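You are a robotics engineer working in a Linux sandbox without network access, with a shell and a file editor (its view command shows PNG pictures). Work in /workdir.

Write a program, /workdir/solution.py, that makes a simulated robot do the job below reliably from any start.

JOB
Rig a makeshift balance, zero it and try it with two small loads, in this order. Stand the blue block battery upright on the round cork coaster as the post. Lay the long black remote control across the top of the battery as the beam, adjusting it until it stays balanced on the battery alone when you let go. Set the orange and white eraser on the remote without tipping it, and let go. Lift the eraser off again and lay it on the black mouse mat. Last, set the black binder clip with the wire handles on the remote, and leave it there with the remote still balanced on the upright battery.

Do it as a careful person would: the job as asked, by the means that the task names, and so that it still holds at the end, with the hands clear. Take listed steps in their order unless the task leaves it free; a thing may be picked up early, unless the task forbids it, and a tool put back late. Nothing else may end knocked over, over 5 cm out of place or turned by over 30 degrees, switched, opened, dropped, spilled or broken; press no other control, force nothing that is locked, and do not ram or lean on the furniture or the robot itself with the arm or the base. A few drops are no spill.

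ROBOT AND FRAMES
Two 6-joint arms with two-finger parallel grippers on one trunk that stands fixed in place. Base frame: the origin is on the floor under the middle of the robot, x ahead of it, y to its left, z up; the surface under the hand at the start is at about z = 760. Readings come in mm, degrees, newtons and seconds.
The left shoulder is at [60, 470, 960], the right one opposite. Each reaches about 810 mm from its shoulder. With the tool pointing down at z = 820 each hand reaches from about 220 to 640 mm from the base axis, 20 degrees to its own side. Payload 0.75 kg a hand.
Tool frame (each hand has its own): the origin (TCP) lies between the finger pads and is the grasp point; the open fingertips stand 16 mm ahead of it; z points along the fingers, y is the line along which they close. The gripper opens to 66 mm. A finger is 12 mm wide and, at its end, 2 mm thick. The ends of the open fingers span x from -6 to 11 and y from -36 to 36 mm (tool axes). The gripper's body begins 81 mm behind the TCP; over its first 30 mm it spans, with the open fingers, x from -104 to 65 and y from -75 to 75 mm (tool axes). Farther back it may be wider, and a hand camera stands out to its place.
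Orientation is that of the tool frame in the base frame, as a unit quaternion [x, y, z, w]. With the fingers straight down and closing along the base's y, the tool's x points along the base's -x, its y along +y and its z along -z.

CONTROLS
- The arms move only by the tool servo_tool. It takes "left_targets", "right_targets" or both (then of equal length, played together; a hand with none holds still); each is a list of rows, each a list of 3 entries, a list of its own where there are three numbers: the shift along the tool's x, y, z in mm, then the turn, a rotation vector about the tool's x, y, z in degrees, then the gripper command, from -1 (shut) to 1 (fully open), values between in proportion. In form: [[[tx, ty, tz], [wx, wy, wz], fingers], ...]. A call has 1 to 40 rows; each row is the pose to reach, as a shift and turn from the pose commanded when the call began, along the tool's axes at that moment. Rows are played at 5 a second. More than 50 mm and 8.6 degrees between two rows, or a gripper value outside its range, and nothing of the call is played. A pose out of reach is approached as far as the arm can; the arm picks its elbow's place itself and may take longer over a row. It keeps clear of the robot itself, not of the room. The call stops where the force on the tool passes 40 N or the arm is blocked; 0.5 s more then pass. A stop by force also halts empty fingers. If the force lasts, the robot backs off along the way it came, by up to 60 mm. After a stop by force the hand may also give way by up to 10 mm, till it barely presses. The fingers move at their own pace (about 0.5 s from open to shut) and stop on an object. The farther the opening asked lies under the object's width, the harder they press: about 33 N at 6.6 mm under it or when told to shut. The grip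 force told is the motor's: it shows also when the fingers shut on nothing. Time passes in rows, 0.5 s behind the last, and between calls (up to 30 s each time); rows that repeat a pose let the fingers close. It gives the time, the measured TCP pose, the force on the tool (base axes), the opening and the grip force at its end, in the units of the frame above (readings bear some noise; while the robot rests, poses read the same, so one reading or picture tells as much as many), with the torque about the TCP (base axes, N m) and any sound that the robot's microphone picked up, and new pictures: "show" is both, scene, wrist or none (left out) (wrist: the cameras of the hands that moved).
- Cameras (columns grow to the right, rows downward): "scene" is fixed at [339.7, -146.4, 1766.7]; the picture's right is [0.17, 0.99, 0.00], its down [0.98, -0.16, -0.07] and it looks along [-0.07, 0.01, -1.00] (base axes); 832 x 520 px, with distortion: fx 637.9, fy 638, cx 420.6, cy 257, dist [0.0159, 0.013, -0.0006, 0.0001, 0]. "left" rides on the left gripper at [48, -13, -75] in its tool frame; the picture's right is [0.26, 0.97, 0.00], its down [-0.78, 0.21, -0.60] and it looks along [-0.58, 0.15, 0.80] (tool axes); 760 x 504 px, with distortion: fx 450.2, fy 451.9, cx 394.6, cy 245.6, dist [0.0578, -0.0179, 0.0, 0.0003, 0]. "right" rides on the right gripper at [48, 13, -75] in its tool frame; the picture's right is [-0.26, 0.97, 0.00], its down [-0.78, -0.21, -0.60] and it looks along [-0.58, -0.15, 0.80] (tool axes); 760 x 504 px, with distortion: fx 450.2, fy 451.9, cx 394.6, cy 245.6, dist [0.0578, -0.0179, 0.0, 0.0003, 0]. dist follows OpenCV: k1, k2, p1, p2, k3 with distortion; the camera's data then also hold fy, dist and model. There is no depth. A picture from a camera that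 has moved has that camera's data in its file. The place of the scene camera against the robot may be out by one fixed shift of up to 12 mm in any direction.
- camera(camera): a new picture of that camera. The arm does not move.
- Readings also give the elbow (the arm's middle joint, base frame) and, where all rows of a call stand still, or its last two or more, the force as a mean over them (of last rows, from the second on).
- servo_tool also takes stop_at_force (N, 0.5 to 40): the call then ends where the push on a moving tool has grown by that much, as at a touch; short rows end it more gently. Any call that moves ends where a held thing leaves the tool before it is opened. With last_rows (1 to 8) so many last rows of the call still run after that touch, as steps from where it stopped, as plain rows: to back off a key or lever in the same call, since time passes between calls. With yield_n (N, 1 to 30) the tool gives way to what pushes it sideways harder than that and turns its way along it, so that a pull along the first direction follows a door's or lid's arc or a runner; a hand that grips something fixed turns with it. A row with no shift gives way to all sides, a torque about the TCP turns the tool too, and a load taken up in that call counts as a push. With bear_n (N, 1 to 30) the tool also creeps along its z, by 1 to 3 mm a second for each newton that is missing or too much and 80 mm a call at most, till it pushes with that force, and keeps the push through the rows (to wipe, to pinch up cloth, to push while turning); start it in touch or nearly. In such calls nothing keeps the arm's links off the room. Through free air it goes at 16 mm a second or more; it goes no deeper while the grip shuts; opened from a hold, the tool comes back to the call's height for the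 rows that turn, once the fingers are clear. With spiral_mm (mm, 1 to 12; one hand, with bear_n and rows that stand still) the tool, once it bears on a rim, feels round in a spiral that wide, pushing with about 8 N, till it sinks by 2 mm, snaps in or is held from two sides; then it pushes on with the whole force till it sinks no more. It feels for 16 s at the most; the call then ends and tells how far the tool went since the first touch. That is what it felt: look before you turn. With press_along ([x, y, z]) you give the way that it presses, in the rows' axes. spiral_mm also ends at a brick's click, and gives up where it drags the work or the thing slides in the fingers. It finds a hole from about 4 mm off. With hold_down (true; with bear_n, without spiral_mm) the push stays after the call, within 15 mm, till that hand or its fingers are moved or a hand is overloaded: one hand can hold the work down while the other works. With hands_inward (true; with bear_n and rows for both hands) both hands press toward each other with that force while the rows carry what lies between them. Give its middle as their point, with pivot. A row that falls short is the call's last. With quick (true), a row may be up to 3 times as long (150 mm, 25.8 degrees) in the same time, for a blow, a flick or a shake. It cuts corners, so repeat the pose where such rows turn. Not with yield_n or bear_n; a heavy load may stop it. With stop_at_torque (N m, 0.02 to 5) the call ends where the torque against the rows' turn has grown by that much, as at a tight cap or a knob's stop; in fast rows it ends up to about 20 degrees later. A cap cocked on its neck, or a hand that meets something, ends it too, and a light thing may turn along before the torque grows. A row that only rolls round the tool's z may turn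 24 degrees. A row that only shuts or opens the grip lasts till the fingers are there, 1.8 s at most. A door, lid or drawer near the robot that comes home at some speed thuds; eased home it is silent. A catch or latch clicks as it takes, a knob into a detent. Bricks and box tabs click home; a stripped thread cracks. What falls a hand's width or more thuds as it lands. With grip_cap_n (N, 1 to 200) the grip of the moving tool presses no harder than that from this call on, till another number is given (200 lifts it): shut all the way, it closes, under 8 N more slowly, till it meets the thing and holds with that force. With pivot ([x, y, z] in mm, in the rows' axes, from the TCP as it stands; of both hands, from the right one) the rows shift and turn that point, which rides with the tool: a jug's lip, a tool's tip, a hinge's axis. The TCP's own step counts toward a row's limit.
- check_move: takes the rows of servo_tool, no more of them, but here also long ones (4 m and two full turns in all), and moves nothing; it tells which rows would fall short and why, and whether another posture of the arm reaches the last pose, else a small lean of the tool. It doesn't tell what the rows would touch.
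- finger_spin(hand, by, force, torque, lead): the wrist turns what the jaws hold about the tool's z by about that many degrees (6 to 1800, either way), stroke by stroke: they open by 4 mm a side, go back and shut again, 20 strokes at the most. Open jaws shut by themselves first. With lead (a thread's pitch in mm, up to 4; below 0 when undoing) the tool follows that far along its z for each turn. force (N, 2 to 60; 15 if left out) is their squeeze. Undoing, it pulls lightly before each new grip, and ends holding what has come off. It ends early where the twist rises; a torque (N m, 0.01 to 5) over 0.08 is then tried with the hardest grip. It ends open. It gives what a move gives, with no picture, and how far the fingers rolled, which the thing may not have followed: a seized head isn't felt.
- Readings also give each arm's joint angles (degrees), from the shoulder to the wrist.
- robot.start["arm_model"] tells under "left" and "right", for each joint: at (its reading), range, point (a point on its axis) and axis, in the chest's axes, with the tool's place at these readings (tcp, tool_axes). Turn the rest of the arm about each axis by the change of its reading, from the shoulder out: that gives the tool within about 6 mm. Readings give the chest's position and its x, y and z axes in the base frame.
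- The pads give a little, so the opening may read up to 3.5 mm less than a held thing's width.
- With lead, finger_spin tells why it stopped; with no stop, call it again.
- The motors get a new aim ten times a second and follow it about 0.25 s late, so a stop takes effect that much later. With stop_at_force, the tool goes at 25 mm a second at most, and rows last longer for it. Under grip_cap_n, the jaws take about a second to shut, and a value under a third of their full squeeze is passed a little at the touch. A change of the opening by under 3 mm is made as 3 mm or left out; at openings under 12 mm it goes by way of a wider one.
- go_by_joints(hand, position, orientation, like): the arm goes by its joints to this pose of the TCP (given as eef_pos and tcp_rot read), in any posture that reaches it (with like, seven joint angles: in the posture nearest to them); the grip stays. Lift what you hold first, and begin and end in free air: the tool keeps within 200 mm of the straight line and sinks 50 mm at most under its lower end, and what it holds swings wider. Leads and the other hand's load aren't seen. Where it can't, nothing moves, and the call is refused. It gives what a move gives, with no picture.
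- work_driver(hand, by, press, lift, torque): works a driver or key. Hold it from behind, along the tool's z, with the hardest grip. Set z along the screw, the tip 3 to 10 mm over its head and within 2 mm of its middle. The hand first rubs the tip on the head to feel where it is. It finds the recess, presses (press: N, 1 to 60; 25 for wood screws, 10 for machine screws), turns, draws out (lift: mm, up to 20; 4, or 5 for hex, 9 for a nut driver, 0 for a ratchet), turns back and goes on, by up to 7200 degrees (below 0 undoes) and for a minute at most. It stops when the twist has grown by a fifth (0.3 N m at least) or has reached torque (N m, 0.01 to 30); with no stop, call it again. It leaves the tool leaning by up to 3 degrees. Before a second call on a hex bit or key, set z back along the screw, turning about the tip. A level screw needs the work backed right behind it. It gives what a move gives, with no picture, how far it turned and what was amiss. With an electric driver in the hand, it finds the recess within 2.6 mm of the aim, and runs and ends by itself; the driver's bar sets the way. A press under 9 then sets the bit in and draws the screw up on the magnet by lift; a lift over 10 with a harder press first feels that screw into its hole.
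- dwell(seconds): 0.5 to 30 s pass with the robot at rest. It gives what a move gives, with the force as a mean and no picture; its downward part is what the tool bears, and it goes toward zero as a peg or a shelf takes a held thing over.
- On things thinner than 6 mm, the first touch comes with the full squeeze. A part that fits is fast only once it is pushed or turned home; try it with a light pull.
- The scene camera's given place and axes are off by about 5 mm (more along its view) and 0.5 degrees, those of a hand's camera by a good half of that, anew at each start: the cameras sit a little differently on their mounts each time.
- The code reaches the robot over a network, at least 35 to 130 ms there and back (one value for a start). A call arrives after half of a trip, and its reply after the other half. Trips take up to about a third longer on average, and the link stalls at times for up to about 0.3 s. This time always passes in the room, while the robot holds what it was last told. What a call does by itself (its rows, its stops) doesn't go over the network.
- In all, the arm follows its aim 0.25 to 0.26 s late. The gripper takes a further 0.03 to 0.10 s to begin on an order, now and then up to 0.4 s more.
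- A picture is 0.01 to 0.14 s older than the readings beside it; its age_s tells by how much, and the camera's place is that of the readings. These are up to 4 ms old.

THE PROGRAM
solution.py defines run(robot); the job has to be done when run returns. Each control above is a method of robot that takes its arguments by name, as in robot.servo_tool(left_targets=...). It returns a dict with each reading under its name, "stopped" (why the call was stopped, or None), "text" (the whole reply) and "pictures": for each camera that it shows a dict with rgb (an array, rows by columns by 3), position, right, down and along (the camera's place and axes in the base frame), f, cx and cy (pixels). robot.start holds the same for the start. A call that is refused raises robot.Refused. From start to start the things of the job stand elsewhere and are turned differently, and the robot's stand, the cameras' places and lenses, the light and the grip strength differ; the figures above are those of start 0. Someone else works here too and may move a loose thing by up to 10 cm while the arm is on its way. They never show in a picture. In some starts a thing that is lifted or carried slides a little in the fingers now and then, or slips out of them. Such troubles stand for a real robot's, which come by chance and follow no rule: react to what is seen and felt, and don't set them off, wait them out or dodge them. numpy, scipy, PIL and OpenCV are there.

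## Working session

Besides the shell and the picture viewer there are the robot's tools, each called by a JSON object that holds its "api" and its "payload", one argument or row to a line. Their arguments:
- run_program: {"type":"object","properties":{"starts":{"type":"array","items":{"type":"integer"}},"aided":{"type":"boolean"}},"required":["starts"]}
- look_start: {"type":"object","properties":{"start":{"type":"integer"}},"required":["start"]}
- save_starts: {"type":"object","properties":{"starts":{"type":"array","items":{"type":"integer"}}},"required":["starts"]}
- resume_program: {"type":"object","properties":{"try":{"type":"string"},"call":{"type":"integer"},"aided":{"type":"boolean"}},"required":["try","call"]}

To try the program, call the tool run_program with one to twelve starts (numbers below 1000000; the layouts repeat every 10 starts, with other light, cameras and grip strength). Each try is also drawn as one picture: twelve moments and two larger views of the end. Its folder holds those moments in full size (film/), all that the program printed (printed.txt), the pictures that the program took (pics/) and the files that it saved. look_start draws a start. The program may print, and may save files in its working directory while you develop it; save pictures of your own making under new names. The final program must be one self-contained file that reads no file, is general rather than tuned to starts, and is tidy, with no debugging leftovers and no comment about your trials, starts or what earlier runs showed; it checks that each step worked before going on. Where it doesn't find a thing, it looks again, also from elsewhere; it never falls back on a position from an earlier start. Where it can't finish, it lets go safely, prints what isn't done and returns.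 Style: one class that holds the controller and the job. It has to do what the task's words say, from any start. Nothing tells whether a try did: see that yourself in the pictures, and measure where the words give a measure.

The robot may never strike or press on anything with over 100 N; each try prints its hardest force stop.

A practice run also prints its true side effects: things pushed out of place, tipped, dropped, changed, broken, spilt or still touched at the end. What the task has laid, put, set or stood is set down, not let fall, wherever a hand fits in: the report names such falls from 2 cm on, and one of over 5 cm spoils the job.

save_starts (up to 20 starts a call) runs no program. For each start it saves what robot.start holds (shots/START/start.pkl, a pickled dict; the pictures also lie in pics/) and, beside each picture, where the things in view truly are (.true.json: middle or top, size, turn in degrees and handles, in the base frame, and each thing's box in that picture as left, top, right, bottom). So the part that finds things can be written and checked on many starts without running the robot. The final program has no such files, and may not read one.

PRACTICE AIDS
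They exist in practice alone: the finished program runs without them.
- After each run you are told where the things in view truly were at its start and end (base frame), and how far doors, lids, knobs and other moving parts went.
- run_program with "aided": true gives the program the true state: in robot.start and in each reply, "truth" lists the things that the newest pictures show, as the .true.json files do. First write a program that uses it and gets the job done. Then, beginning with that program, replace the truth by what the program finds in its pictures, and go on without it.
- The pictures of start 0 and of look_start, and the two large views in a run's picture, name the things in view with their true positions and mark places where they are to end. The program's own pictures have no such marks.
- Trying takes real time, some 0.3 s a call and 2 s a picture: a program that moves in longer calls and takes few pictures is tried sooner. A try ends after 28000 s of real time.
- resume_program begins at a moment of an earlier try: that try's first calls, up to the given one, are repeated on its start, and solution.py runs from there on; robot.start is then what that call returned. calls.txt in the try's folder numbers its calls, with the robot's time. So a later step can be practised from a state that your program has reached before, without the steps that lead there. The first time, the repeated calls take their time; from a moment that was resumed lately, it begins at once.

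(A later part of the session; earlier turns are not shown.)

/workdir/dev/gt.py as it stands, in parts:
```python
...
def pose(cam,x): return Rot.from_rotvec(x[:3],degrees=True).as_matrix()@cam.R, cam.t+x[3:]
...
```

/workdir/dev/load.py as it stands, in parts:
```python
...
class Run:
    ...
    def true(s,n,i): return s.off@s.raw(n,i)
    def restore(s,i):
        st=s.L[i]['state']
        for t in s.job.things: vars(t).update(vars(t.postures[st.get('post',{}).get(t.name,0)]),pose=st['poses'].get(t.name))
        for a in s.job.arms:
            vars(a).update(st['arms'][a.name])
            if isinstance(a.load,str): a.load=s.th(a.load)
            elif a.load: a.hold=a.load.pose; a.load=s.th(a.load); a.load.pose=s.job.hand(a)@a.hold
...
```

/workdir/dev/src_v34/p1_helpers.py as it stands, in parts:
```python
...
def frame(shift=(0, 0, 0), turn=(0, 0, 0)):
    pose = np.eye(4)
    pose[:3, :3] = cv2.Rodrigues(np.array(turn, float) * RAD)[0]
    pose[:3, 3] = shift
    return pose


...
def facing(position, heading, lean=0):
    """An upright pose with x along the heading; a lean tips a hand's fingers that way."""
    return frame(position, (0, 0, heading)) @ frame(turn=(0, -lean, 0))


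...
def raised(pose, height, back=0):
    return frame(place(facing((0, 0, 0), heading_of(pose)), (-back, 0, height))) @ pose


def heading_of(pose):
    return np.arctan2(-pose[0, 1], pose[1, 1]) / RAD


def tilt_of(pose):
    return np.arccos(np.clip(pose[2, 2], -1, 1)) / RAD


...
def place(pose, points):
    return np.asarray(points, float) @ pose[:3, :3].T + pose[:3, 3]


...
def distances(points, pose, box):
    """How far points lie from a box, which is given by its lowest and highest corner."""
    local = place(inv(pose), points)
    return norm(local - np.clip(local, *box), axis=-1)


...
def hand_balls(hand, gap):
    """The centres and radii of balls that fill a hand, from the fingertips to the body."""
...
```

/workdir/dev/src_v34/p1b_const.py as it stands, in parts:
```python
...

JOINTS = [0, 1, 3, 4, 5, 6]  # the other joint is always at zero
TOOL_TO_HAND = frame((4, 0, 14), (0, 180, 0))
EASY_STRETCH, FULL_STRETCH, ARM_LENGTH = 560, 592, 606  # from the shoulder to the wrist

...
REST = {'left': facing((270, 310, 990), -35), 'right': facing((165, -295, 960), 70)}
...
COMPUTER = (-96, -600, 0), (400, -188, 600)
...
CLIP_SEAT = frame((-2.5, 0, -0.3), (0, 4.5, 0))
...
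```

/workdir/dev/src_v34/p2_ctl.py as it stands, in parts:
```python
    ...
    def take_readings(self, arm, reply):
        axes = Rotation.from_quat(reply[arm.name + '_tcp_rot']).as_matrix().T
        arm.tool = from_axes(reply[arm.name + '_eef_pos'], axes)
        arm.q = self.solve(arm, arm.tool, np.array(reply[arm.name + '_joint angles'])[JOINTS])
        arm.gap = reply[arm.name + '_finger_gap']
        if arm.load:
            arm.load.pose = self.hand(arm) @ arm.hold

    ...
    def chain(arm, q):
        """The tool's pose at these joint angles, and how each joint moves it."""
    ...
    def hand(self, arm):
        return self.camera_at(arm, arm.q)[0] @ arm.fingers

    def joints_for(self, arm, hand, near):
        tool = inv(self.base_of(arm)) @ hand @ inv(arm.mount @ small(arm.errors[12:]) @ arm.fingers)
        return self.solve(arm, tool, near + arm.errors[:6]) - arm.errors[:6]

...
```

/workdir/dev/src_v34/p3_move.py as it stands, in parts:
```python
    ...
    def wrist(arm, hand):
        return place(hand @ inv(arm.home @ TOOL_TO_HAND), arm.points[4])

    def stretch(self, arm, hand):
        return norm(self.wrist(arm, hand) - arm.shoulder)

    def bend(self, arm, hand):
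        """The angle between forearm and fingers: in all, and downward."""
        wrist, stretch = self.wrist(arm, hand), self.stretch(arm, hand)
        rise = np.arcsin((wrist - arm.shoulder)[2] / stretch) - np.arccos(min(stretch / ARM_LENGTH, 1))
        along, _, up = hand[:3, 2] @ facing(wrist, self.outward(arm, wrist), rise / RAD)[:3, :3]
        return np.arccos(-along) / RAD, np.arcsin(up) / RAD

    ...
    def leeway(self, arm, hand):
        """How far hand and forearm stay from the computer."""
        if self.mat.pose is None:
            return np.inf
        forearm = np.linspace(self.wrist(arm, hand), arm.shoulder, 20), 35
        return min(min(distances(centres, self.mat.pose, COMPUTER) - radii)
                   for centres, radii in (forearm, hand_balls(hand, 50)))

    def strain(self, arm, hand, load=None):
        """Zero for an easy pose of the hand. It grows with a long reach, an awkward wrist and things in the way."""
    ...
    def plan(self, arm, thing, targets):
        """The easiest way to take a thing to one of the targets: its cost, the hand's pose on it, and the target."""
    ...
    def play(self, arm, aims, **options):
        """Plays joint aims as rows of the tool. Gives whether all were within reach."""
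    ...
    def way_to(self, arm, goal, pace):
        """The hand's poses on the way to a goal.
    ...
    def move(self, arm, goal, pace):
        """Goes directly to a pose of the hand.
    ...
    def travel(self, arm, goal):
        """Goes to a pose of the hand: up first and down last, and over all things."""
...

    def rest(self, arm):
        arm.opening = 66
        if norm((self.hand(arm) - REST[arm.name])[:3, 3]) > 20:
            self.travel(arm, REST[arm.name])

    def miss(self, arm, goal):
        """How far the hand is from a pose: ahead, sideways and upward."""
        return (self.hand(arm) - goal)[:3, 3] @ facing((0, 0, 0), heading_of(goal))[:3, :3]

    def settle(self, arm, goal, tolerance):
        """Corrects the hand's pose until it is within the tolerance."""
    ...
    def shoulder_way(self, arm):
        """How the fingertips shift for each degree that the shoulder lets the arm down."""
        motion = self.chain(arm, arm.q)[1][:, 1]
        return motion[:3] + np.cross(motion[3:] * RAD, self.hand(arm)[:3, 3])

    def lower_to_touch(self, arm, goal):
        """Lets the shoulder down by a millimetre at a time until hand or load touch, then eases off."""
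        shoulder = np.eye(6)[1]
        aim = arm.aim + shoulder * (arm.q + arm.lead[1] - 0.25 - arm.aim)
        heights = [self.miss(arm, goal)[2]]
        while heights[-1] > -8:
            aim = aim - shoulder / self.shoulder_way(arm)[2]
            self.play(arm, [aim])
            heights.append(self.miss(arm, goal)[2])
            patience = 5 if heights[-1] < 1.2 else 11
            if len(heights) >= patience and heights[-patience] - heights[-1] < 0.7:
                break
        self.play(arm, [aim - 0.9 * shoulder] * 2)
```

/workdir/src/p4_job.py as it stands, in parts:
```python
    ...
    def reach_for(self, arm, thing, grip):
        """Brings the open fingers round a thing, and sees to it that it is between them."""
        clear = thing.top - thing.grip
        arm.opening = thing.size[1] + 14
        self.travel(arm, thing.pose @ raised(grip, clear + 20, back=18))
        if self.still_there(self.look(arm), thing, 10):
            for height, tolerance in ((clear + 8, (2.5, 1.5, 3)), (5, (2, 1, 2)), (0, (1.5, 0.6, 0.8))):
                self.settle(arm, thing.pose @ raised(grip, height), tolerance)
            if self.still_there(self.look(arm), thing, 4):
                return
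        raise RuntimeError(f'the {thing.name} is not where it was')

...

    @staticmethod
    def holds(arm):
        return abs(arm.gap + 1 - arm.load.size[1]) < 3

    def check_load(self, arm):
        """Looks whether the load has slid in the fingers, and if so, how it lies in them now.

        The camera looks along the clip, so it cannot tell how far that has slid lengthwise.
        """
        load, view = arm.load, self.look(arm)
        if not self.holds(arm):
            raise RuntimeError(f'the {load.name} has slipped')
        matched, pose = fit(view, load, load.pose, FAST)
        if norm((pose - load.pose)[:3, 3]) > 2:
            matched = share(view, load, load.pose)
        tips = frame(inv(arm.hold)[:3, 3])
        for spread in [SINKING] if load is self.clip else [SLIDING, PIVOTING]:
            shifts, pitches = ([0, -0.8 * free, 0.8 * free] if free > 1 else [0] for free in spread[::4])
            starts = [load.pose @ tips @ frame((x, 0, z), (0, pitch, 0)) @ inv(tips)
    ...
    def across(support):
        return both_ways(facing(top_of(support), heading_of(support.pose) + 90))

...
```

```bash
cd /workdir; cat src/p1_helpers.py
```

```text
"""Rig a balance from a battery and a remote control, and try it with two loads.

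Things are found by fitting their outlines to the pictures. Each arm is first calibrated against
the mouse mat and the coaster, since its readings are some millimetres and degrees off. The left
hand lays the remote; the right hand moves all else, and looks whether each step has worked.

Lengths are in mm and angles in degrees. Poses are 4 x 4 matrices. A thing's frame lies in
the middle of its underside, with z up and y along the way the fingers close on it. A hand's
frame lies between the fingertips, with x the way its camera looks and z up the fingers.
"""
from itertools import product
from types import SimpleNamespace as Record

import cv2
import numpy as np
from numpy.linalg import inv, norm
from scipy.ndimage import gaussian_filter1d
from scipy.spatial import ConvexHull
from scipy.spatial.transform import Rotation

RAD = np.pi / 180


# ---------------------------------------------------------------- poses

def frame(shift=(0, 0, 0), turn=(0, 0, 0)):
    pose = np.eye(4)
    pose[:3, :3] = cv2.Rodrigues(np.array(turn, float) * RAD)[0]
    pose[:3, 3] = shift
    return pose


def small(change):
    """The pose that six numbers (shift, turn) stand for."""
    return frame(change[:3], change[3:])


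def numbers(pose):
    return np.r_[pose[:3, 3], Rotation.from_matrix(pose[:3, :3]).as_rotvec(degrees=True)]


def from_axes(position, axes):
    pose = frame(position)
    left, _, right = np.linalg.svd(np.array(axes, float).T)
    pose[:3, :3] = left @ right
    return pose


def facing(position, heading, lean=0):
    """An upright pose with x along the heading; a lean tips a hand's fingers that way."""
    return frame(position, (0, 0, heading)) @ frame(turn=(0, -lean, 0))


def both_ways(pose):
    return [pose, pose @ frame(turn=(0, 0, 180))]


def all_ways(position):
    return [facing(position, heading) for heading in range(0, 360, 30)]


def raised(pose, height, back=0):
    return frame(place(facing((0, 0, 0), heading_of(pose)), (-back, 0, height))) @ pose


def heading_of(pose):
    return np.arctan2(-pose[0, 1], pose[1, 1]) / RAD


def tilt_of(pose):
    return np.arccos(np.clip(pose[2, 2], -1, 1)) / RAD


def wrap(angle, period=360):
    return (angle + period / 2) % period - period / 2


def place(pose, points):
    return np.asarray(points, float) @ pose[:3, :3].T + pose[:3, 3]


def adjoint(pose):
    """Turns small motions given in the pose's own axes into motions about the origin."""
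    turn = pose[:3, :3]
    return np.block([[turn, np.cross(pose[:3, 3], turn.T).T * RAD], [np.zeros((3, 3)), turn]])


def unit(vectors):
    return vectors / (norm(vectors, axis=-1, keepdims=True) + 1e-12)


# ---------------------------------------------------------------- shapes

BRIGHT, DARK, BLUE, RED = (1, 0, 0), (-1, 0, 0), (-1, 0, 1), (1, -1.5, 0)
UP, DOWN = np.array([0, 0, 1.]), np.array([0, 0, -1.])


def edge_rows(start, end, one_side, other_side, spacing):
    """Samples of an edge: point, direction and the normals of the faces on both sides."""
    start, end = np.array(start, float), np.array(end, float)
    count = max(1, round(norm(end - start) / spacing))
    return [(start + (end - start) * (k + 0.5) / count, unit(end - start), one_side, other_side)
            for k in range(count)]


def edge_set(rows, colour, rounding=0, width=0):
    """Edges with this colour on their inner side (None: any step), or wires of this width."""
    return Record(rows=np.array(rows), colour=colour, rounding=rounding, width=width)


def block(size, corner, rounding, spacing, colour):
    """The edges of a block with round upright corners and rounded edges."""
    radius = corner - rounding
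    steps = np.linspace(0, 90, int(2 * np.sqrt(radius)) + 1)
    ring = [(sx * (size[0] / 2 - corner) + radius * np.cos((90 * k + step) * RAD),
             sy * (size[1] / 2 - corner) + radius * np.sin((90 * k + step) * RAD))
            for k, (sx, sy) in enumerate([(1, 1), (-1, 1), (-1, -1), (1, -1)]) for step in steps]
    corners = np.array([(x, y, z) for x, y in ring for z in (rounding, size[2] - rounding)])
    hull, rows = ConvexHull(corners), []
    faces = hull.equations[:, :3]
    for one, others in enumerate(hull.neighbors):
        for k, other in enumerate(others):
            if other > one and faces[one] @ faces[other] < 0.99999:
                ends = corners[np.delete(hull.simplices[one], k)]
                rows += edge_rows(*ends, faces[one], faces[other], spacing)
    return edge_set(rows, colour, rounding)


def mirrored_rows(half, face=UP):
    """Samples of a line and of its mirror image, which show from the side that face points to."""
    lines = [np.array(half, float) * (1, side, 1) for side in (-1, 1)]
    return [row for line in lines for ends in zip(line, line[1:]) for row in edge_rows(*ends, face, DOWN, 1.2)]


def finger_lines(gap):
    """Each finger's outline as its camera sees it: near edge, tip and far edge."""
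    return [np.array([(-15.5, side * (gap / 2 + 21), 50), (-5.2, side * gap / 2, 0),
                      (5.2, side * gap / 2, 0), (21.8, side * (gap / 2 + 4), 50)]) for side in (-1, 1)]


def finger_edges(gap):
    rows = [row for line in finger_lines(gap) for start, end in zip(line, line[1:])
            for row in edge_rows(start, end, (start + end) / 2 - line.mean(axis=0), np.zeros(3), 1)]
    return edge_set(rows, DARK)


def kind(name, size, edges, **more):
    """What is known of a thing in one posture.

    period: the turn after which it looks the same; labels: white print on its top;
    spots: points that have the colour tint, or round which the mat is bare;
    enough, least: the share of its points that a picture has to bear out, anywhere or where it is expected;
    top: its full height; room: how far from its middle another thing may stand on it;
    grip: how high it is held; force: how hard; upright: if it has toppled, its usual frame.
    """
    points = np.vstack([each.rows[:, 0] + side * each.rounding for each in edges for side in (-1, 1)])
    usual = dict(top=size[2], period=180, labels=[], tint=None, spots=[], enough=0.6, least=0.45, upright=None)
    return Record(name=name, size=np.array(size), edges=edges, box=(points.min(axis=0), points.max(axis=0)),
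                  **{**usual, **more})


def block_kind(name, size, outline, more_edges=(), **more):
    return kind(name, size, [block(size, *outline), *more_edges], **more)


def standing_battery(length, width):
    return block_kind('battery', (length, width, 45.2), (2.8, 2, 1.2, BLUE), tint=BLUE, spots=[(0, 0, 23)],
                      enough=0.7, least=0.52, top=48.5, room=(8, 13), grip=26, force=12)


def toppled_battery(width, height):
    return block_kind('battery', (45.2, width, height), (2, 2, 1.2, BLUE), tint=BLUE, spots=[(0, 0, height / 2)],
                      enough=0.62, grip=height / 2 - 3, force=12, upright=frame((-22.6, 0, height / 2), (0, 90, 0)))


def eraser(width, height):
    """The eraser, whose orange sleeve leaves one end bare."""
    sleeve = [row for x in (-8.5, 29.2) for row in
              edge_rows((x, 2 - width / 2, height), (x, width / 2 - 2, height), (x, 0, 0), np.zeros(3), width / 25)]
    return block_kind('eraser', (62, width, height), (1.6, 1.6, 1.5, None), [edge_set(sleeve, RED)], period=360,
                      tint=RED, spots=[(0, 0, height), (22, 0, height)],
                      enough=0.66, grip=height / 2 - 1.5, force=12)


MAT = block_kind('mouse mat', (274, 320, 3), (22, 0, 5, DARK), room=(100, 125))
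COASTER = block_kind('coaster', (100, 100, 6), (50, 0.4, 2.5, BRIGHT), period=1, enough=0.45, least=0.34, room=(24, 24))
BATTERY, TURNED_BATTERY = standing_battery(17.7, 26.6), standing_battery(26.6, 17.7)
REMOTE = block_kind('remote control', (175, 45.7, 15.7), (14, 5, 3, DARK), period=360, tint=RED, spots=[(70, 12, 17)],
                    labels=[(3.5 + 16.8 * column, 12.2 * row, 17.4) for column in range(-2, 4) for row in (-1, 0, 1)
                            if column or not row],
                    enough=0.52, least=0.41, top=17.4, room=(80, 18), grip=6.5, force=18)
UPTURNED_REMOTE = block_kind('remote control', (175, 45.7, 17.4), (14, 5, 6, None),
                             enough=0.72, room=(80, 18), grip=7.5, force=18)
CLIP = kind('binder clip', (22, 32.6, 14.5),
            [edge_set(mirrored_rows([(-8.8, 0, 14.5), (-8.8, 16.3, 14.5), (6.6, 16.3, 12.9), (6.6, 0, 12.9)])
                      + mirrored_rows([(-8.8, 16.3, 14.5), (-11.2, 16.3, 0), (-11.2, 0, 0)], (-1, 0, 0)), None),
             edge_set(mirrored_rows([(11.7, 9.4, 5.8), (14.1, 5.3, 5.6), (36.9, 6.6, 3), (40.1, 4.5, 2.7),
                                     (41, 0, 2.6)]), None, width=1.3)],
            spots=[(x, side * y, 3) for x, y in ((-22, 10), (-5, 27), (10, 25), (22, 16), (36, 15), (49, 5))
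                   for side in (-1, 1)],
            period=360, least=0.32, grip=5.5, force=10)

# Each thing's postures, the usual one first.
POSTURES = [[MAT], [COASTER], [BATTERY, toppled_battery(26.6, 17.7), toppled_battery(17.7, 26.6)],
            [REMOTE, UPTURNED_REMOTE], [eraser(22.3, 12), eraser(12, 22.3)], [CLIP]]


def distances(points, pose, box):
    """How far points lie from a box, which is given by its lowest and highest corner."""
    local = place(inv(pose), points)
    return norm(local - np.clip(local, *box), axis=-1)


def filling(box, count):
    """A lattice of points that fills a box, with this many along each edge."""
    return np.array(list(product(*np.linspace(*box, count).T)))


def top_of(thing):
    return place(thing.pose, (0, 0, thing.top))


def rests_on(thing, support):
    offset = place(inv(support.pose), thing.pose[:3, 3]) - (0, 0, support.top)
    return (abs(offset) < (*support.room, 4)).all() and tilt_of(thing.pose) < 15 and thing.upright is None


def hand_balls(hand, gap):
    """The centres and radii of balls that fill a hand, from the fingertips to the body."""
    fingers = [(x, gap / 2 + y, z, radius) for x, y, z, radius in
               ((0, 2, 4, 5), (1, 5, 18, 10), (3, 10, 45, 19), (5, 12, 75, 25))]
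    body = [(-44, 13, 89, 20), (-30, 45, 120, 30), (20, 45, 120, 30), (88, 20, 115, 30)]
    balls = np.array([(x, side * y, z, radius) for x, y, z, radius in fingers + body for side in (-1, 1)])
    return place(hand, balls[:, :3]), balls[:, 3]


def clearance(balls, pose, box):
    """How near the balls come to a box on their way down."""
    centres, radii = balls
    return min(min(distances(centres + height * UP, pose, box) - radii) for height in (0, 25, 50))


# ---------------------------------------------------------------- pictures

def project(view, points):
    """Pixels of points that are given in the camera's own axes."""
    x, y = (points[..., k] / np.maximum(points[..., 2], 1) for k in (0, 1))
    k1, k2, p1, p2, k3 = view.distortion
    r2 = np.minimum(x * x + y * y, 2)
    swell = 1 + r2 * (k1 + r2 * (k2 + r2 * k3))
    return np.stack([x * swell + 2 * p1 * x * y + p2 * (r2 + 2 * x * x),
                     y * swell + 2 * p2 * x * y + p1 * (r2 + 2 * y * y)], -1) * view.focal + view.centre


def sample(image, pixels):
    grid = pixels.astype(np.float32).reshape(len(pixels), -1, 2)
    return cv2.remap(image, grid, None, cv2.INTER_LINEAR).reshape(pixels.shape[:-1] + image.shape[2:])


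def all_free(image):
    return np.pad(np.ones(np.subtract(image.shape[:2], 4), np.float32), 2)


def without(view, pixels):
    """The view with the patch that these pixels span marked as hidden."""
    patch = cv2.fillConvexPoly(np.zeros_like(view.free), cv2.convexHull(np.int32(pixels)), 1)
    return Record(**dict(vars(view), free=view.free * (1 - cv2.dilate(patch, np.ones((9, 9))))))


def without_box(view, pose, box):
    return without(view, project(view, place(inv(view.pose) @ pose, filling(box, 2))))


def in_sight(view, pixels):
    return sample(view.free, pixels) > 0.99


def silhouette(edges, eye):
    """The points of the edges that show from the eye, and their outward normals."""
    points, along, one, other = edges.rows.transpose(1, 0, 2)
    sight = eye - points
    shows = (one * sight).sum(1) * (other * sight).sum(1) <= 0
    normals = unit(np.cross(along, sight))
    normals *= np.where((normals * (one + other)).sum(1) < 0, -1, 1)[:, None]
    return (points + edges.rounding * normals)[shows], normals[shows]


def motion_slopes(points, slopes):
    return np.c_[slopes, np.cross(points, slopes) * RAD]


NO_MATCH = (np.zeros(0), np.zeros((0, 6)), 0)

# How far a fit may shift and turn a thing: one that lies level or leans on something, one that is
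# seen from a slightly wrong place, and one that is fast, sinks, slides or pivots in the fingers.
LYING, LEANING, MISJUDGED = (6, 6, 0.2, 0.05, 0.05, 12), (6, 6, 8, 12, 8, 8), (1, 1, 1.5, 0.7, 0.7, 1)
FAST, SINKING = (0.4, 0.3, 0.4, 0.2, 0.3, 0.3), (0.02, 0.3, 5, 0.2, 10, 0.3)
SLIDING, PIVOTING = (5, 0.3, 5, 0.2, 0.3, 0.3), (5, 0.3, 5, 0.2, 10, 0.3)


def match_edges(view, edges, pose, reach):
    """Looks for edges within reach pixels of where the pose puts them.

    Gives the misses in pixels, how they change with the pose, and the number of points in sight.
    """
    eye = inv(pose) @ view.pose
    points, normals = silhouette(edges, eye[:3, 3])
    local = place(inv(eye), points)
    pixels = project(view, local)
    if not len(points) or not (seen := (local[:, 2] > 30) & in_sight(view, pixels)).any():
        return NO_MATCH
    points, normals, scale = points[seen], normals[seen], view.focal[0] / local[seen, 2]
    across = normals @ eye[:3, :2]
    steps = np.arange(-reach - 3, reach + 3.1, 0.5)
    outward = unit(across)[:, None]
    lines = pixels[seen, None] + steps[:, None] * outward
    strips = sum(sample(view.rgb, lines + k * outward[..., ::-1] * (1, -1)) for k in (-1, 0, 1)) / 3
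    blur = max(2, 0.8 * edges.width * scale.mean())
    if edges.width:
        strength = norm(gaussian_filter1d(strips, blur, axis=1, order=2, mode='nearest'), axis=2) * blur ** 2 / 1.7
    else:
        fall = -2 * gaussian_filter1d(strips, blur, axis=1, order=1, mode='nearest')
        strength = fall @ np.array(edges.colour) if edges.colour else 1.7 * norm(fall, axis=2)
    strength *= in_sight(view, lines + 3 * outward) & in_sight(view, lines - 3 * outward)
    best = (strength * (1 - 0.5 * (steps / reach) ** 2))[:, 6:-6].argmax(axis=1) + 6
    before, peak, after = (strength[np.arange(len(best)), best + k] for k in (-1, 0, 1))
    found = (peak > 4) & (np.minimum(before, after) > 0) & (before + after < 2 * peak)
    miss = steps[best] + np.clip(0.25 * (after - before) / np.maximum(2 * peak - before - after, 1e-6), -1, 1)
    slopes = normals * (scale / norm(across, axis=1))[:, None]
    return miss[found] * 2 / blur, motion_slopes(points, slopes)[found] * 2 / blur, len(points)


def match_labels(view, labels, pose):
    """Looks for white labels in the picture seen as a plan. Gives what match_edges gives, but in mm."""
    eye, labels = inv(pose) @ view.pose, np.array(labels)
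    low, high = labels.min(axis=0) - 10, labels.max(axis=0) + 10
    grid = np.dstack(np.meshgrid(np.arange(low[0], high[0], 0.4), np.arange(low[1], high[1], 0.4), labels[0, 2]))
    pixels = project(view, place(inv(eye), grid))
    ink = cv2.morphologyEx(sample(view.rgb, pixels).min(axis=2), cv2.MORPH_TOPHAT, np.ones((9, 9)))
    ink = cv2.GaussianBlur(ink, (0, 0), 4)
    peaks = grid[(ink == cv2.dilate(ink, np.ones((17, 17)))) & (ink > 2)]
    labels = labels[in_sight(view, project(view, place(inv(eye), labels)))]
    if not len(peaks) or not len(labels):
        return NO_MATCH[:2] + (6 * len(labels),)
    shifts = peaks[norm(labels[:, None] - peaks, axis=2).argmin(axis=1)] - labels
    sight = unit(labels - eye[:3, 3])
    sideways = unit(np.cross(sight, eye[:3, 0]))
    normals = 1.5 * np.vstack([sideways, np.cross(sight, sideways)] * 3)
    return (normals * np.tile(shifts, (6, 1))).sum(1), motion_slopes(np.tile(labels, (6, 1)), normals), len(normals)


def match(view, thing, pose, reach):
    cues = [match_edges(view, edges, pose, reach) for edges in thing.edges]
    return cues + [match_labels(view, thing.labels, pose)] if thing.labels else cues


def robust_step(miss, slopes, scale, drift, spread):
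    """The change of parameters that explains most misses and keeps the drift within its spread."""
    step = np.zeros(len(drift))
    for _ in range(4):
        weighted = slopes.T / (scale ** 2 + (miss - slopes @ step) ** 2)
        step = np.linalg.solve(weighted @ slopes + np.diag(spread ** -2.), weighted @ miss - drift / spread ** 2)
    return step


def share(view, thing, pose):
    """The share of a thing's points that the picture shows where this pose puts them. Labels count double."""
    shares = [(abs(miss) < 1.2).sum() / max(count, 40) for miss, _, count in match(view, thing, pose, 4)]
    return np.mean(shares + shares[-1:] if thing.labels else shares)


def fit(view, thing, start, spread, reaches=(12, 7, 4, 3)):
    """Draws a pose onto the picture. Gives the share of points that match, and the pose."""
    pose = start
    for reach in reaches:
        misses, slopes, _ = zip(*match(view, thing, pose, reach))
        drift = numbers(inv(start) @ pose)
        pose = pose @ small(robust_step(np.concatenate(misses), np.vstack(slopes), reach / 5, drift, np.array(spread)))
    return share(view, thing, pose), pose


def best_fit(view, thing, starts, *limits):
    return max((fit(view, thing, start, *limits) for start in starts), key=lambda pair: pair[0])


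def refine(view, thing, pose):
    """Fits a thing at rest from a pose that is a few millimetres off."""
    starts = [pose @ frame((shift, 0, 0)) for shift in (0, -3, 3)]
    return best_fit(view, thing, starts, LYING if tilt_of(pose) < 3 else LEANING)


def glint(view, battery, pose):
    """How bright the picture is where a toppled battery in this pose has its terminals."""
    points = [(24.5, y, battery.top / 2 + z) for y in range(-9, 10) for z in (0, 3, 6)]
    return np.percentile(sample(view.rgb, project(view, place(inv(view.pose) @ pose, points)))[:, 0], 90)


def plan_of(view, thing, points, cell):
    """The picture laid onto a level grid of points, as four layers: the way that its edges
    run (two layers), where a thing's spots could lie, and where its labels could."""
    pixels = project(view, place(inv(view.pose), points))
    blur = 0.4 * cell * view.focal[0] / norm(view.pose[:3, 3] - points.mean(axis=(0, 1)))
    rgb, colour = sample(cv2.GaussianBlur(view.rgb, (0, 0), blur), pixels), thing.edges[0].colour
    valid = cv2.erode(sample(view.free, pixels), np.ones((5, 5))) > 0.99
    shade = cv2.GaussianBlur(rgb @ np.float32(colour or BRIGHT), (0, 0), 0.9 if colour else 0.5)
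    rise = (cv2.Sobel(shade, cv2.CV_32F, 0, 1) + 1j * cv2.Sobel(shade, cv2.CV_32F, 1, 0)) * valid
    edges = -rise / np.hypot(abs(rise), 40) if colour else rise ** 2 / (abs(rise) ** 2 + 12 ** 2)
    if thing.tint:
        spots = cv2.dilate(np.clip((rgb @ np.float32(thing.tint) - 10) / 25, 0, 1), np.ones((3, 3)))
    else:
        spots = (1 - abs(edges)) * valid
    ink = cv2.morphologyEx(rgb.min(axis=2), cv2.MORPH_TOPHAT, np.ones((4, 4))) * valid
    ink = cv2.dilate(np.clip(ink / 25, 0, 1), np.ones((3, 3)))
    layers = [edges.real, edges.imag, spots, 3 * (ink - cv2.GaussianBlur(ink, (0, 0), 2.5))]
    return cv2.GaussianBlur(np.dstack(layers).astype(np.float32), (0, 0), 0.7)


def search(view, thing, centre, radius, tilt=np.eye(4)):
    """For each heading, the pose near centre that best fits the picture seen as a plan.

    Gives pairs of score and pose, the best first.
    """
    level, eye = place(tilt, thing.size * (0, 0, 0.5))[2], view.pose[:3, 3] - centre
    span = max(norm(edges.rows[:, 0, :2], axis=1).max() + edges.rounding for edges in thing.edges)
    cell = max(1.0, np.sqrt(span) / 4.5)
    rim, room = int((1.2 * span + 2 * level * norm(eye[:2]) / eye[2]) / cell) + 4, int(radius / cell)
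    axis = np.arange(-rim - room, rim + room + 1) * cell
    plan = plan_of(view, thing, np.dstack(np.meshgrid(axis, axis, level, indexing='ij')) + centre, cell)
    found = []
    for heading in np.arange(0, thing.period, 2 * cell / span / RAD):
        turn = facing((0, 0, 0), heading) @ tilt
        outlines = [silhouette(edges, place(inv(turn), eye)) for edges in thing.edges]
        points, normals = (np.vstack(part) for part in zip(*outlines))
        angles = np.angle(normals @ turn[:2, :3].T @ (1, 1j)) * (1 if thing.edges[0].colour else 2)
        weights = np.c_[np.cos(angles), np.sin(angles), 0 * angles, 0 * angles] / len(points)
        for layer, marks in ((2, thing.spots), (3, thing.labels)):
            if marks:
                points = np.vstack([points, marks])
                weights = np.vstack([0.7 * weights] + [np.eye(4)[layer] * 0.3 / len(marks)] * len(marks))
        points = place(turn, points)
        points = eye + (points - eye) * ((level - eye[2]) / (points[:, 2] - eye[2]))[:, None]
        cells = np.clip(np.rint(points[:, :2] / cell).astype(int), -rim, rim) + rim
        template = np.zeros((2 * rim + 1, 2 * rim + 1, 4), np.float32)
        np.add.at(template, tuple(cells.T), weights)
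        _, score, _, (column, row) = cv2.minMaxLoc(cv2.matchTemplate(plan, template, cv2.TM_CCORR))
        found.append((score, frame(centre + cell * np.array([row - room, column - room, 0])) @ turn))
    return sorted(found, key=lambda pair: -pair[0])
```

```bash
cd /workdir; cat > dev/t_lee.py <<'E'
exec(open('/workdir/dev/load.py').read())
for name,rng in (('029_start165',range(228,246)),('029_start168',range(240,256))):
    R=Run(name); j=R.job; a=j.right
    print(name); print('\n'.join(l[:150] for l in R.trace.splitlines() if l.split()[0].isdigit() and int(l.split()[0]) in rng))
    for i in rng:
        e=R.L[i]
        if 'right_targets' not in e.get('kw',{}): continue
        R.restore(i); j.take_readings(a,e); h=j.hand(a); mat=j.mat.pose
        fa=np.linspace(j.wrist(a,h),a.shoulder,20); c,r=hand_balls(h,50)
        d=distances(c,mat,COMPUTER)-r
        print(i,h[:3,3].round(),round(heading_of(h)),round(tilt_of(h)),'forearm %.0f hand %.0f ball %d'%(min(distances(fa,mat,COMPUTER))-35,d.min(),d.argmin()),'wrist',j.wrist(a,h).round(),'elbow',e['right_elbow'])
    print('corner',place(mat,(-96,-188,0)))
E
python dev/t_lee.py
```

```text
029_start165
230   494   spot right binder clip 0.85 at [ 384.4 -120.2  763.0] 91 tilt 0.0 | true-est [-1.0  0.7 -0.5] yaw -0 tilt 0
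230   494 plan binder clip 0.00 cost 72 lean 24 heading 91>42 strain 28 34
230   494 plan binder clip 0.00 cost 72 lean 24 heading 91>42 strain 28 34
234   506   measure right binder clip 0.85 at [ 385.4 -122.2  762.6] 91 tilt 0.1 | true-est [ 1.0  1.7 -0.1] yaw -0 tilt 0
239   515   measure right binder clip 0.73 at [ 385.4 -122.1  762.6] 91 tilt 0.1 | true-est [ 0.9  1.7 -0.1] yaw -0 tilt 0
242   521   load binder clip gap 31.30 loose 0.69 at [ 386.2 -122.3  780.1] 91 tilt 0.2 | true-est [ 2.1  1.5  0.4] yaw -0 tilt 0
242   521      tight 0.72
245   533   load binder clip gap 31.30 loose 0.66 at [482.3  -6.1 853.7] 42 tilt 4.4 | true-est [ 2.9  2.0 -1.0] yaw 0 tilt 4
245   533      tight 0.66
245   533   measure right remote control 0.81 at [481.8  -6.3 817.0] -48 tilt 0.1 | true-est [-1.6  2.0  0.5] yaw -0 tilt 0
228 [ 333.00 -158.00  889.00] 47 6 forearm 74 hand 37 ball 10 wrist [ 322.00 -171.00 1102.00] elbow [146.0, -372.0, 1236.9]
229 [ 332.00 -159.00  874.00] 47 5 forearm 75 hand 38 ball 10 wrist [ 322.00 -169.00 1087.00] elbow [150.2, -366.8, 1232.9]
231 [ 331.00 -160.00  884.00] 47 5 forearm 75 hand 38 ball 10 wrist [ 321.00 -170.00 1097.00] elbow [147.0, -370.1, 1235.9]
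232 [ 383.00 -138.00  885.00] 91 24 forearm 2 hand 32 ball 10 wrist [ 385.00 -221.00 1082.00] elbow [176.1, -379.1, 1228.2]
233 [ 386.00 -137.00  798.00] 91 24 forearm 2 hand 33 ball 10 wrist [ 386.00 -220.00  995.00] elbow [209.0, -354.1, 1201.0]
235 [ 386.00 -122.00  785.00] 91 24 forearm 12 hand 47 ball 10 wrist [ 387.00 -207.00  982.00] elbow [215.9, -341.9, 1189.9]
236 [ 385.00 -123.00  772.00] 91 24 forearm 12 hand 47 ball 10 wrist [ 387.00 -206.00  969.00] elbow [220.9, -337.9, 1183.9]
237 [ 387.00 -122.00  769.00] 90 24 forearm 12 hand 47 ball 10 wrist [ 387.00 -206.00  966.00] elbow [222.1, -336.9, 1182.9]
238 [ 386.00 -123.00  768.00] 90 24 forearm 12 hand 47 ball 10 wrist [ 387.00 -206.00  965.00] elbow [222.1, -336.9, 1182.9]
240 [ 386.00 -121.00  769.00] 91 24 forearm 12 hand 48 ball 10 wrist [ 387.00 -206.00  965.00] elbow [222.1, -336.9, 1182.9]
241 [ 386.00 -122.00  786.00] 91 24 forearm 12 hand 48 ball 10 wrist [ 387.00 -206.00  983.00] elbow [215.1, -342.1, 1191.2]
243 [ 385.00 -123.00  857.00] 91 24 forearm 12 hand 47 ball 10 wrist [ 386.00 -206.00 1054.00] elbow [189.1, -364.0, 1216.9]
244 [483.00  -5.00 860.00] 42 20 forearm 71 hand 161 ball 10 wrist [ 432.00  -51.00 1062.00] elbow [237.1, -271.0, 1110.0]
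corner [ 375.92 -274.58  759.97]
029_start168
242   539   spot right binder clip 0.83 at [ 381.7 -120.1  763.0] 91 tilt 0.0 | true-est [-1.4  1.5 -0.5] yaw -0 tilt 0
242   539 plan binder clip 0.00 cost 56 lean 24 heading 91>42 strain 26 22
242   539 plan binder clip 0.00 cost 56 lean 24 heading 91>42 strain 26 22
246   551   measure right binder clip 0.00 None
246   551 clear hands
252   571   spot right remote control 0.77/0.75 at [480.4  -4.4 816.6] -48 tilt 0.0 | true-est [-1.0 -1.8  0.9] yaw -0 tilt 0
254   582   spot right eraser 0.89/0.40 at [ 472.1 -133.1  762.3] 1 tilt 0.0 | true-est [-0.7 -0.8  0.7] yaw -1 tilt 0
254   582 PROGRESS 5
240 [ 330.00 -160.00  888.00] 47 6 forearm 74 hand 37 ball 10 wrist [ 317.00 -172.00 1101.00] elbow [144.0, -377.1, 1239.0]
241 [ 328.00 -163.00  873.00] 47 5 forearm 72 hand 35 ball 10 wrist [ 319.00 -174.00 1086.00] elbow [149.0, -373.1, 1236.1]
243 [ 328.00 -163.00  886.00] 47 5 forearm 72 hand 35 ball 10 wrist [ 319.00 -173.00 1099.00] elbow [145.1, -376.9, 1238.0]
244 [ 381.00 -138.00  883.00] 91 24 forearm 1 hand 32 ball 10 wrist [ 384.00 -221.00 1080.00] elbow [177.2, -383.2, 1228.9]
245 [ 383.00 -137.00  800.00] 91 24 forearm 1 hand 33 ball 10 wrist [ 384.00 -221.00  996.00] elbow [210.2, -359.3, 1201.9]
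248 [ 383.00 -138.00  858.00] 91 24 forearm 1 hand 33 ball 10 wrist [ 384.00 -221.00 1055.00] elbow [186.0, -376.8, 1223.0]
249 [ 381.00 -138.00  886.00] 91 24 forearm 1 hand 32 ball 10 wrist [ 383.00 -222.00 1082.00] elbow [176.0, -384.1, 1230.3]
250 [ 166.00 -295.00  963.00] 70 1 forearm 174 hand 130 ball 12 wrist [ 163.00 -294.00 1177.00] elbow [13.9, -543.9, 1253.0]
251 [394.00 -76.00 967.00] 48 9 forearm 79 hand 103 ball 10 wrist [ 373.00  -99.00 1178.00] elbow [183.1, -330.0, 1202.8]
253 [ 417.00 -162.00  893.00] 39 0 forearm 22 hand 29 ball 10 wrist [ 420.00 -160.00 1107.00] elbow [206.0, -349.9, 1201.0]
255 [ 329.00 -163.00  880.00] 47 5 forearm 73 hand 35 ball 10 wrist [ 320.00 -172.00 1093.00] elbow [147.9, -373.9, 1236.9]
corner [ 372.95 -275.09  759.99]
```

```bash
cd /workdir; cat > dev/t_lee2.py <<'E'
exec(open('/workdir/dev/load.py').read())
for name,i in (('029_start165',231),('029_start168',243),('029_start164',258),('029_start166',246)):
    R=Run(name); j=R.job; a=j.right; R.restore(i)
    th=j.clip; T=[p@CLIP_SEAT for p in j.across(j.remote)]
    c,g,t=j.plan(a,th,T); print(name,c,tilt_of(g),th.pose[:3,3],heading_of(th.pose@g))
    for lean in range(9,31,3):
        grip=facing((0,0,th.grip),heading_of(g),lean); h=th.pose@grip; k=t@grip
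        print(lean,'pick leeway %.0f standoff %.0f strain %.0f | target stretch %.0f bend %s strain %.0f'%(j.leeway(a,h),j.leeway(a,th.pose@raised(grip,30,18)),j.strain(a,h,th),j.stretch(a,k),np.round(j.bend(a,k)),j.strain(a,k,th)))
E
python dev/t_lee2.py; grep -rn "computer" shots/5/pics/*scene*.true.json | head -3; python - <<'E'
import json,glob
for f in sorted(glob.glob('/workdir/shots/5/**/*scene*.true.json',recursive=True)):
    d=json.load(open(f))
    for t in (d if isinstance(d,list) else d.get('things',d)): print(t)
E
```

```text
029_start165 71.54279331194329 24.000000000000004 [ 384.41 -120.15  763.03] 90.63290017755341
9 pick leeway 48 standoff 38 strain 0 | target stretch 621 bend [ 94.00  86.00] strain 3763
12 pick leeway 42 standoff 30 strain 0 | target stretch 610 bend [ 91.00  89.00] strain 2523
15 pick leeway 35 standoff 23 strain 0 | target stretch 599 bend [ 80.00  79.00] strain 1528
18 pick leeway 28 standoff 17 strain 0 | target stretch 588 bend [ 71.00  71.00] strain 782
21 pick leeway 21 standoff 9 strain 0 | target stretch 577 bend [ 64.00  64.00] strain 285
24 pick leeway 15 standoff 1 strain 28 | target stretch 566 bend [ 58.00  58.00] strain 34
27 pick leeway 7 standoff -5 strain 170 | target stretch 555 bend [ 52.00  52.00] strain 0
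30 pick leeway 0 standoff -13 strain 396 | target stretch 544 bend [ 46.00  46.00] strain 0
029_start168 56.08512705657441 24.000000000000004 [ 381.72 -120.13  763.02] 90.6863973844954
9 pick leeway 48 standoff 38 strain 0 | target stretch 620 bend [ 94.00  86.00] strain 3605
12 pick leeway 42 standoff 30 strain 0 | target stretch 609 bend [ 91.00  89.00] strain 2395
15 pick leeway 35 standoff 23 strain 0 | target stretch 598 bend [ 79.00  79.00] strain 1430
18 pick leeway 28 standoff 17 strain 0 | target stretch 587 bend [ 71.00  71.00] strain 713
21 pick leeway 21 standoff 9 strain 0 | target stretch 576 bend [ 64.00  64.00] strain 245
24 pick leeway 15 standoff 2 strain 26 | target stretch 565 bend [ 58.00  58.00] strain 22
27 pick leeway 7 standoff -5 strain 166 | target stretch 554 bend [ 52.00  52.00] strain 0
30 pick leeway 0 standoff -12 strain 395 | target stretch 543 bend [ 46.00  46.00] strain 0
029_start164 3.0 18.000000000000007 [ 328.27 -124.38  763.34] 89.99175035742971
9 pick leeway 39 standoff 29 strain 0 | target stretch 584 bend [ 79.00  79.00] strain 562
12 pick leeway 33 standoff 23 strain 0 | target stretch 573 bend [ 73.00  73.00] strain 168
15 pick leeway 27 standoff 17 strain 0 | target stretch 562 bend [ 67.00  67.00] strain 5
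18 pick leeway 22 standoff 10 strain 0 | target stretch 551 bend [ 62.00  61.00] strain 0
21 pick leeway 15 standoff 5 strain 25 | target stretch 541 bend [ 57.00  56.00] strain 0
24 pick leeway 9 standoff -3 strain 126 | target stretch 530 bend [ 51.00  51.00] strain 0
27 pick leeway 3 standoff -9 strain 274 | target stretch 520 bend [ 47.00  46.00] strain 0
30 pick leeway -4 standoff -14 strain 576 | target stretch 509 bend [ 42.00  41.00] strain 0
029_start166 3.0 18.000000000000007 [ 334.31 -120.06  763.22] 90.2801267200135
9 pick leeway 39 standoff 29 strain 0 | target stretch 591 bend [ 82.00  82.00] strain 938
12 pick leeway 33 standoff 24 strain 0 | target stretch 580 bend [ 75.00  75.00] strain 386
15 pick leeway 27 standoff 18 strain 0 | target stretch 569 bend [ 69.00  69.00] strain 75
18 pick leeway 22 standoff 11 strain 0 | target stretch 558 bend [ 63.00  63.00] strain 0
21 pick leeway 15 standoff 5 strain 22 | target stretch 547 bend [ 57.00  57.00] strain 0
24 pick leeway 9 standoff -2 strain 120 | target stretch 536 bend [ 52.00  52.00] strain 0
27 pick leeway 4 standoff -9 strain 263 | target stretch 525 bend [ 47.00  46.00] strain 0
30 pick leeway -4 standoff -15 strain 564 | target stretch 514 bend [ 42.00  41.00] strain 0
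{'name': 'block battery', 'centre': [460.0, -130.0, 787.0], 'size': [26.0, 18.0, 48.0], 'yaw': -90.0, 'tilt': 0, 'foot_top_z': [763.0, 811.0], 'box': [524, 180, 548, 201]}
{'name': 'coaster', 'centre': [480.0, -10.0, 766.0], 'size': [100.0, 100.0, 6.0], 'yaw': -90.0, 'tilt': 0, 'foot_top_z': [763.0, 769.0], 'box': [415, 138, 485, 207]}
{'name': 'remote control', 'centre': [336.0, 164.0, 769.0], 'size': [46.0, 175.0, 17.0], 'yaw': -179.0, 'tilt': 0, 'foot_top_z': [760.0, 777.0], 'box': [255, 241, 381, 282]}
{'name': 'eraser', 'centre': [380.0, 0.0, 769.0], 'size': [62.0, 22.0, 12.0], 'yaw': -90.0, 'tilt': 0, 'foot_top_z': [763.0, 775.0], 'box': [414, 231, 460, 250]}
{'name': 'mouse mat', 'centre': [471.0, -93.0, 761.0], 'size': [320.0, 274.0, 3.0], 'yaw': -91.0, 'tilt': 0, 'foot_top_z': [760.0, 763.0], 'box': [386, 81, 627, 285]}
{'name': 'binder clip', 'centre': [380.0, -110.0, 771.0], 'size': [32.0, 53.0, 17.0], 'yaw': 0.0, 'tilt': 0, 'foot_top_z': [763.0, 780.0], 'box': [497, 237, 535, 261]}
{'name': 'number pad dot key', 'centre': [410.0, 116.0, 785.0], 'handles': [[410.0, 116.0, 790.0]], 'moves': 'slides', 'axis': [0.0, 0.0, -1.0], 'now': -0.0, 'shut_open': [0.0, 4.0], 'box': [349, 204, 363, 218]}
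{'name': 'number pad zero key', 'centre': [410.0, 145.0, 785.0], 'handles': [[410.0, 145.0, 790.0]], 'moves': 'slides', 'axis': [0.0, 0.0, -1.0], 'now': -0.0, 'shut_open': [0.0, 4.0], 'box': [322, 203, 349, 217]}
{'name': 'number pad two key', 'centre': [429.0, 135.0, 786.0], 'handles': [[429.0, 135.0, 792.0]], 'moves': 'slides', 'axis': [0.0, 0.0, -1.0], 'now': -0.0, 'shut_open': [0.0, 4.0], 'box': [339, 200, 349, 203]}
{'name': 'number pad three key', 'centre': [429.0, 116.0, 786.0], 'handles': [[429.0, 116.0, 792.0]], 'moves': 'slides', 'axis': [0.0, 0.0, -1.0], 'now': -0.0, 'shut_open': [0.0, 4.0], 'box': [350, 198, 360, 204]}
{'name': 'number pad enter key', 'centre': [420.0, 97.0, 786.0], 'handles': [[420.0, 97.0, 791.0]], 'moves': 'slides', 'axis': [0.0, 0.0, -1.0], 'now': -0.0, 'shut_open': [0.0, 4.0], 'box': [363, 210, 376, 219]}
{'name': 'number pad one key', 'centre': [429.0, 154.0, 786.0], 'handles': [[429.0, 154.0, 792.0]], 'moves': 'slides', 'axis': [0.0, 0.0, -1.0], 'now': -0.0, 'shut_open': [0.0, 4.0]}
{'name': 'number pad five key', 'centre': [448.0, 135.0, 787.0], 'handles': [[448.0, 135.0, 793.0]], 'moves': 'slides', 'axis': [0.0, 0.0, -1.0], 'now': -0.0, 'shut_open': [0.0, 4.0]}
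{'name': 'number pad six key', 'centre': [448.0, 116.0, 787.0], 'handles': [[448.0, 116.0, 793.0]], 'moves': 'slides', 'axis': [0.0, 0.0, -1.0], 'now': -0.0, 'shut_open': [0.0, 4.0]}
{'name': 'number pad four key', 'centre': [448.0, 155.0, 787.0], 'handles': [[448.0, 155.0, 793.0]], 'moves': 'slides', 'axis': [0.0, 0.0, -1.0], 'now': -0.0, 'shut_open': [0.0, 4.0]}
{'name': 'right key', 'centre': [409.0, 178.0, 785.0], 'handles': [[409.0, 178.0, 790.0]], 'moves': 'slides', 'axis': [0.0, 0.0, -1.0], 'now': -0.0, 'shut_open': [0.0, 4.0], 'box': [304, 203, 318, 214]}
```

```bash
cd /workdir; python - <<'E'
p='src/p3_move.py'; s=open(p).read()
old=s[s.index("    def lower_to_touch"):]
new='''    @staticmethod
    def push(arm):
        """How many degrees the shoulder's aim lies beyond its friction band, downward."""
        return (arm.aim - arm.q - arm.lead[1]) @ SHOULDER

    def lower_to_touch(self, arm, goal):
        """Lets the shoulder down by a millimetre at a time until hand or load touch, then eases off."""
        aim = arm.aim - (self.push(arm) + 0.25) * SHOULDER
        heights = [self.miss(arm, goal)[2]]
        while heights[-1] > -8:
            aim = aim - SHOULDER / self.shoulder_way(arm)[2]
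            self.play(arm, [aim])
            heights.append(self.miss(arm, goal)[2])
            patience = 5 if heights[-1] < 1.2 else 11
            if self.push(arm) > 1.1 or len(heights) >= patience and heights[-patience] - heights[-1] < 0.7:
                break
        self.play(arm, [aim - max(0.9, self.push(arm) + 0.4) * SHOULDER] * 2)
'''
s=s.replace(old,new)
s=s.replace("motion = self.chain(arm, arm.q)[1][:, 1]","motion = self.chain(arm, arm.q)[1] @ SHOULDER")
old=s[s.index("    def rest(self, arm):"):s.index("    def miss(self")]
new='''    def rest(self, arm):
        """Takes a hand out of the way. Until it is known where the computer stands, it draws straight back first."""
        arm.opening = 66
        ahead = (self.hand(arm) - REST[arm.name])[0, 3] - 25
        if self.mat.pose is None and ahead > 5:
            self.move(arm, frame((-ahead, 0, 0)) @ self.hand(arm), 22)
        if norm((self.hand(arm) - REST[arm.name])[:3, 3]) > 20:
            self.travel(arm, REST[arm.name])

'''
s=s.replace(old,new)
open(p,'w').write(s)
p='src/p1b_const.py'; s=open(p).read()
s=s.replace("JOINTS = [0, 1, 3, 4, 5, 6]  # the other joint is always at zero\n","JOINTS = [0, 1, 3, 4, 5, 6]  # the other joint is always at zero\nSHOULDER = np.array([0, 1, 0, 0, 0, 0])  # the joint that lets the arm down\n")
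open(p,'w').write(s)
p='src/p4_job.py'; s=open(p).read()
old="        self.travel(arm, thing.pose @ raised(grip, clear + 20, back=18))\n"
new='''        above = [thing.pose @ raised(grip, clear + 20, back) for back in (18, 12, 6)]
        self.travel(arm, max(above, key=lambda hand: min(self.leeway(arm, hand), 9)))
'''
assert old in s
s=s.replace(old,new)
open(p,'w').write(s)
E
awk 'length>120' src/*.py; cat dev/mk.sh; dev/mk.sh; python -c "import solution"; cp -r src dev/src_v35
cat > dev/t_back.py <<'E'
exec(open('/workdir/dev/load.py').read())
for d in sorted(glob.glob('/workdir/runs/029_*')):
    if not os.path.exists(d+'/log.pkl'): continue
    R=Run(os.path.basename(d)); j=R.job; a=j.right; R.restore(R.after[0]); mat=j.mat.pose; err=a.errors
    R.restore(1); a.errors=err; j.mat.pose=None; h=j.hand(a); g=frame((-(h[0,3]-190),0,0))@h
    w=j.way_to(a,g,22); a.q=j.joints_for(a,g,a.q); w2=j.way_to(a,REST['right'],22); j.mat.pose=mat
    print(R.name,round(j.leeway(a,h)),round(min(j.leeway(a,x) for x in w)),round(min(j.leeway(a,x) for x in w2)),a.q.round(),(np.clip(a.q,*a.limits)==a.q).all(),np.round(j.bend(a,g)))
E
python dev/t_back.py
```

```text
#!/bin/bash
cd /workdir; cat $(ls src/p[0-9]*.py | LC_ALL=C sort) dev/harness.py > solution.py; python3 -m py_compile solution.py && wc -l solution.py
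1456 solution.py
029_start161 -4 -3 56 [ 64.00  -7.00 108.00   0.00  80.00  64.00] True [ 81.00  81.00]
029_start162 31 31 110 [ 62.00 -16.00 103.00  -1.00  95.00  62.00] True [ 92.00  85.00]
029_start163 33 38 52 [ 59.00 -17.00 102.00  -0.00  95.00  59.00] True [ 96.00  84.00]
029_start164 88 90 70 [ 69.00   4.00  84.00   0.00  93.00  69.00] True [ 94.00  86.00]
029_start165 4 4 84 [ 65.00 -10.00 109.00  -0.00  82.00  65.00] True [ 79.00  79.00]
029_start166 1 3 39 [ 63.00 -11.00  98.00   0.00  94.00  63.00] True [ 95.00  84.00]
029_start167 52 54 109 [68.00 -4.00 98.00  0.00 87.00 68.00] True [ 87.00  87.00]
029_start168 26 26 98 [ 66.00  -6.00 109.00  -0.00  77.00  66.00] True [ 77.00  76.00]
029_start169 27 26 97 [ 62.00 -15.00 111.00   0.00  86.00  62.00] True [ 86.00  85.00]
029_start172 35 36 114 [ 63.00 -14.00 114.00  -1.00  82.00  63.00] True [ 79.00  79.00]
029_start173 16 17 58 [ 60.00 -15.00 117.00  -0.00  78.00  60.00] True [ 77.00  77.00]
```

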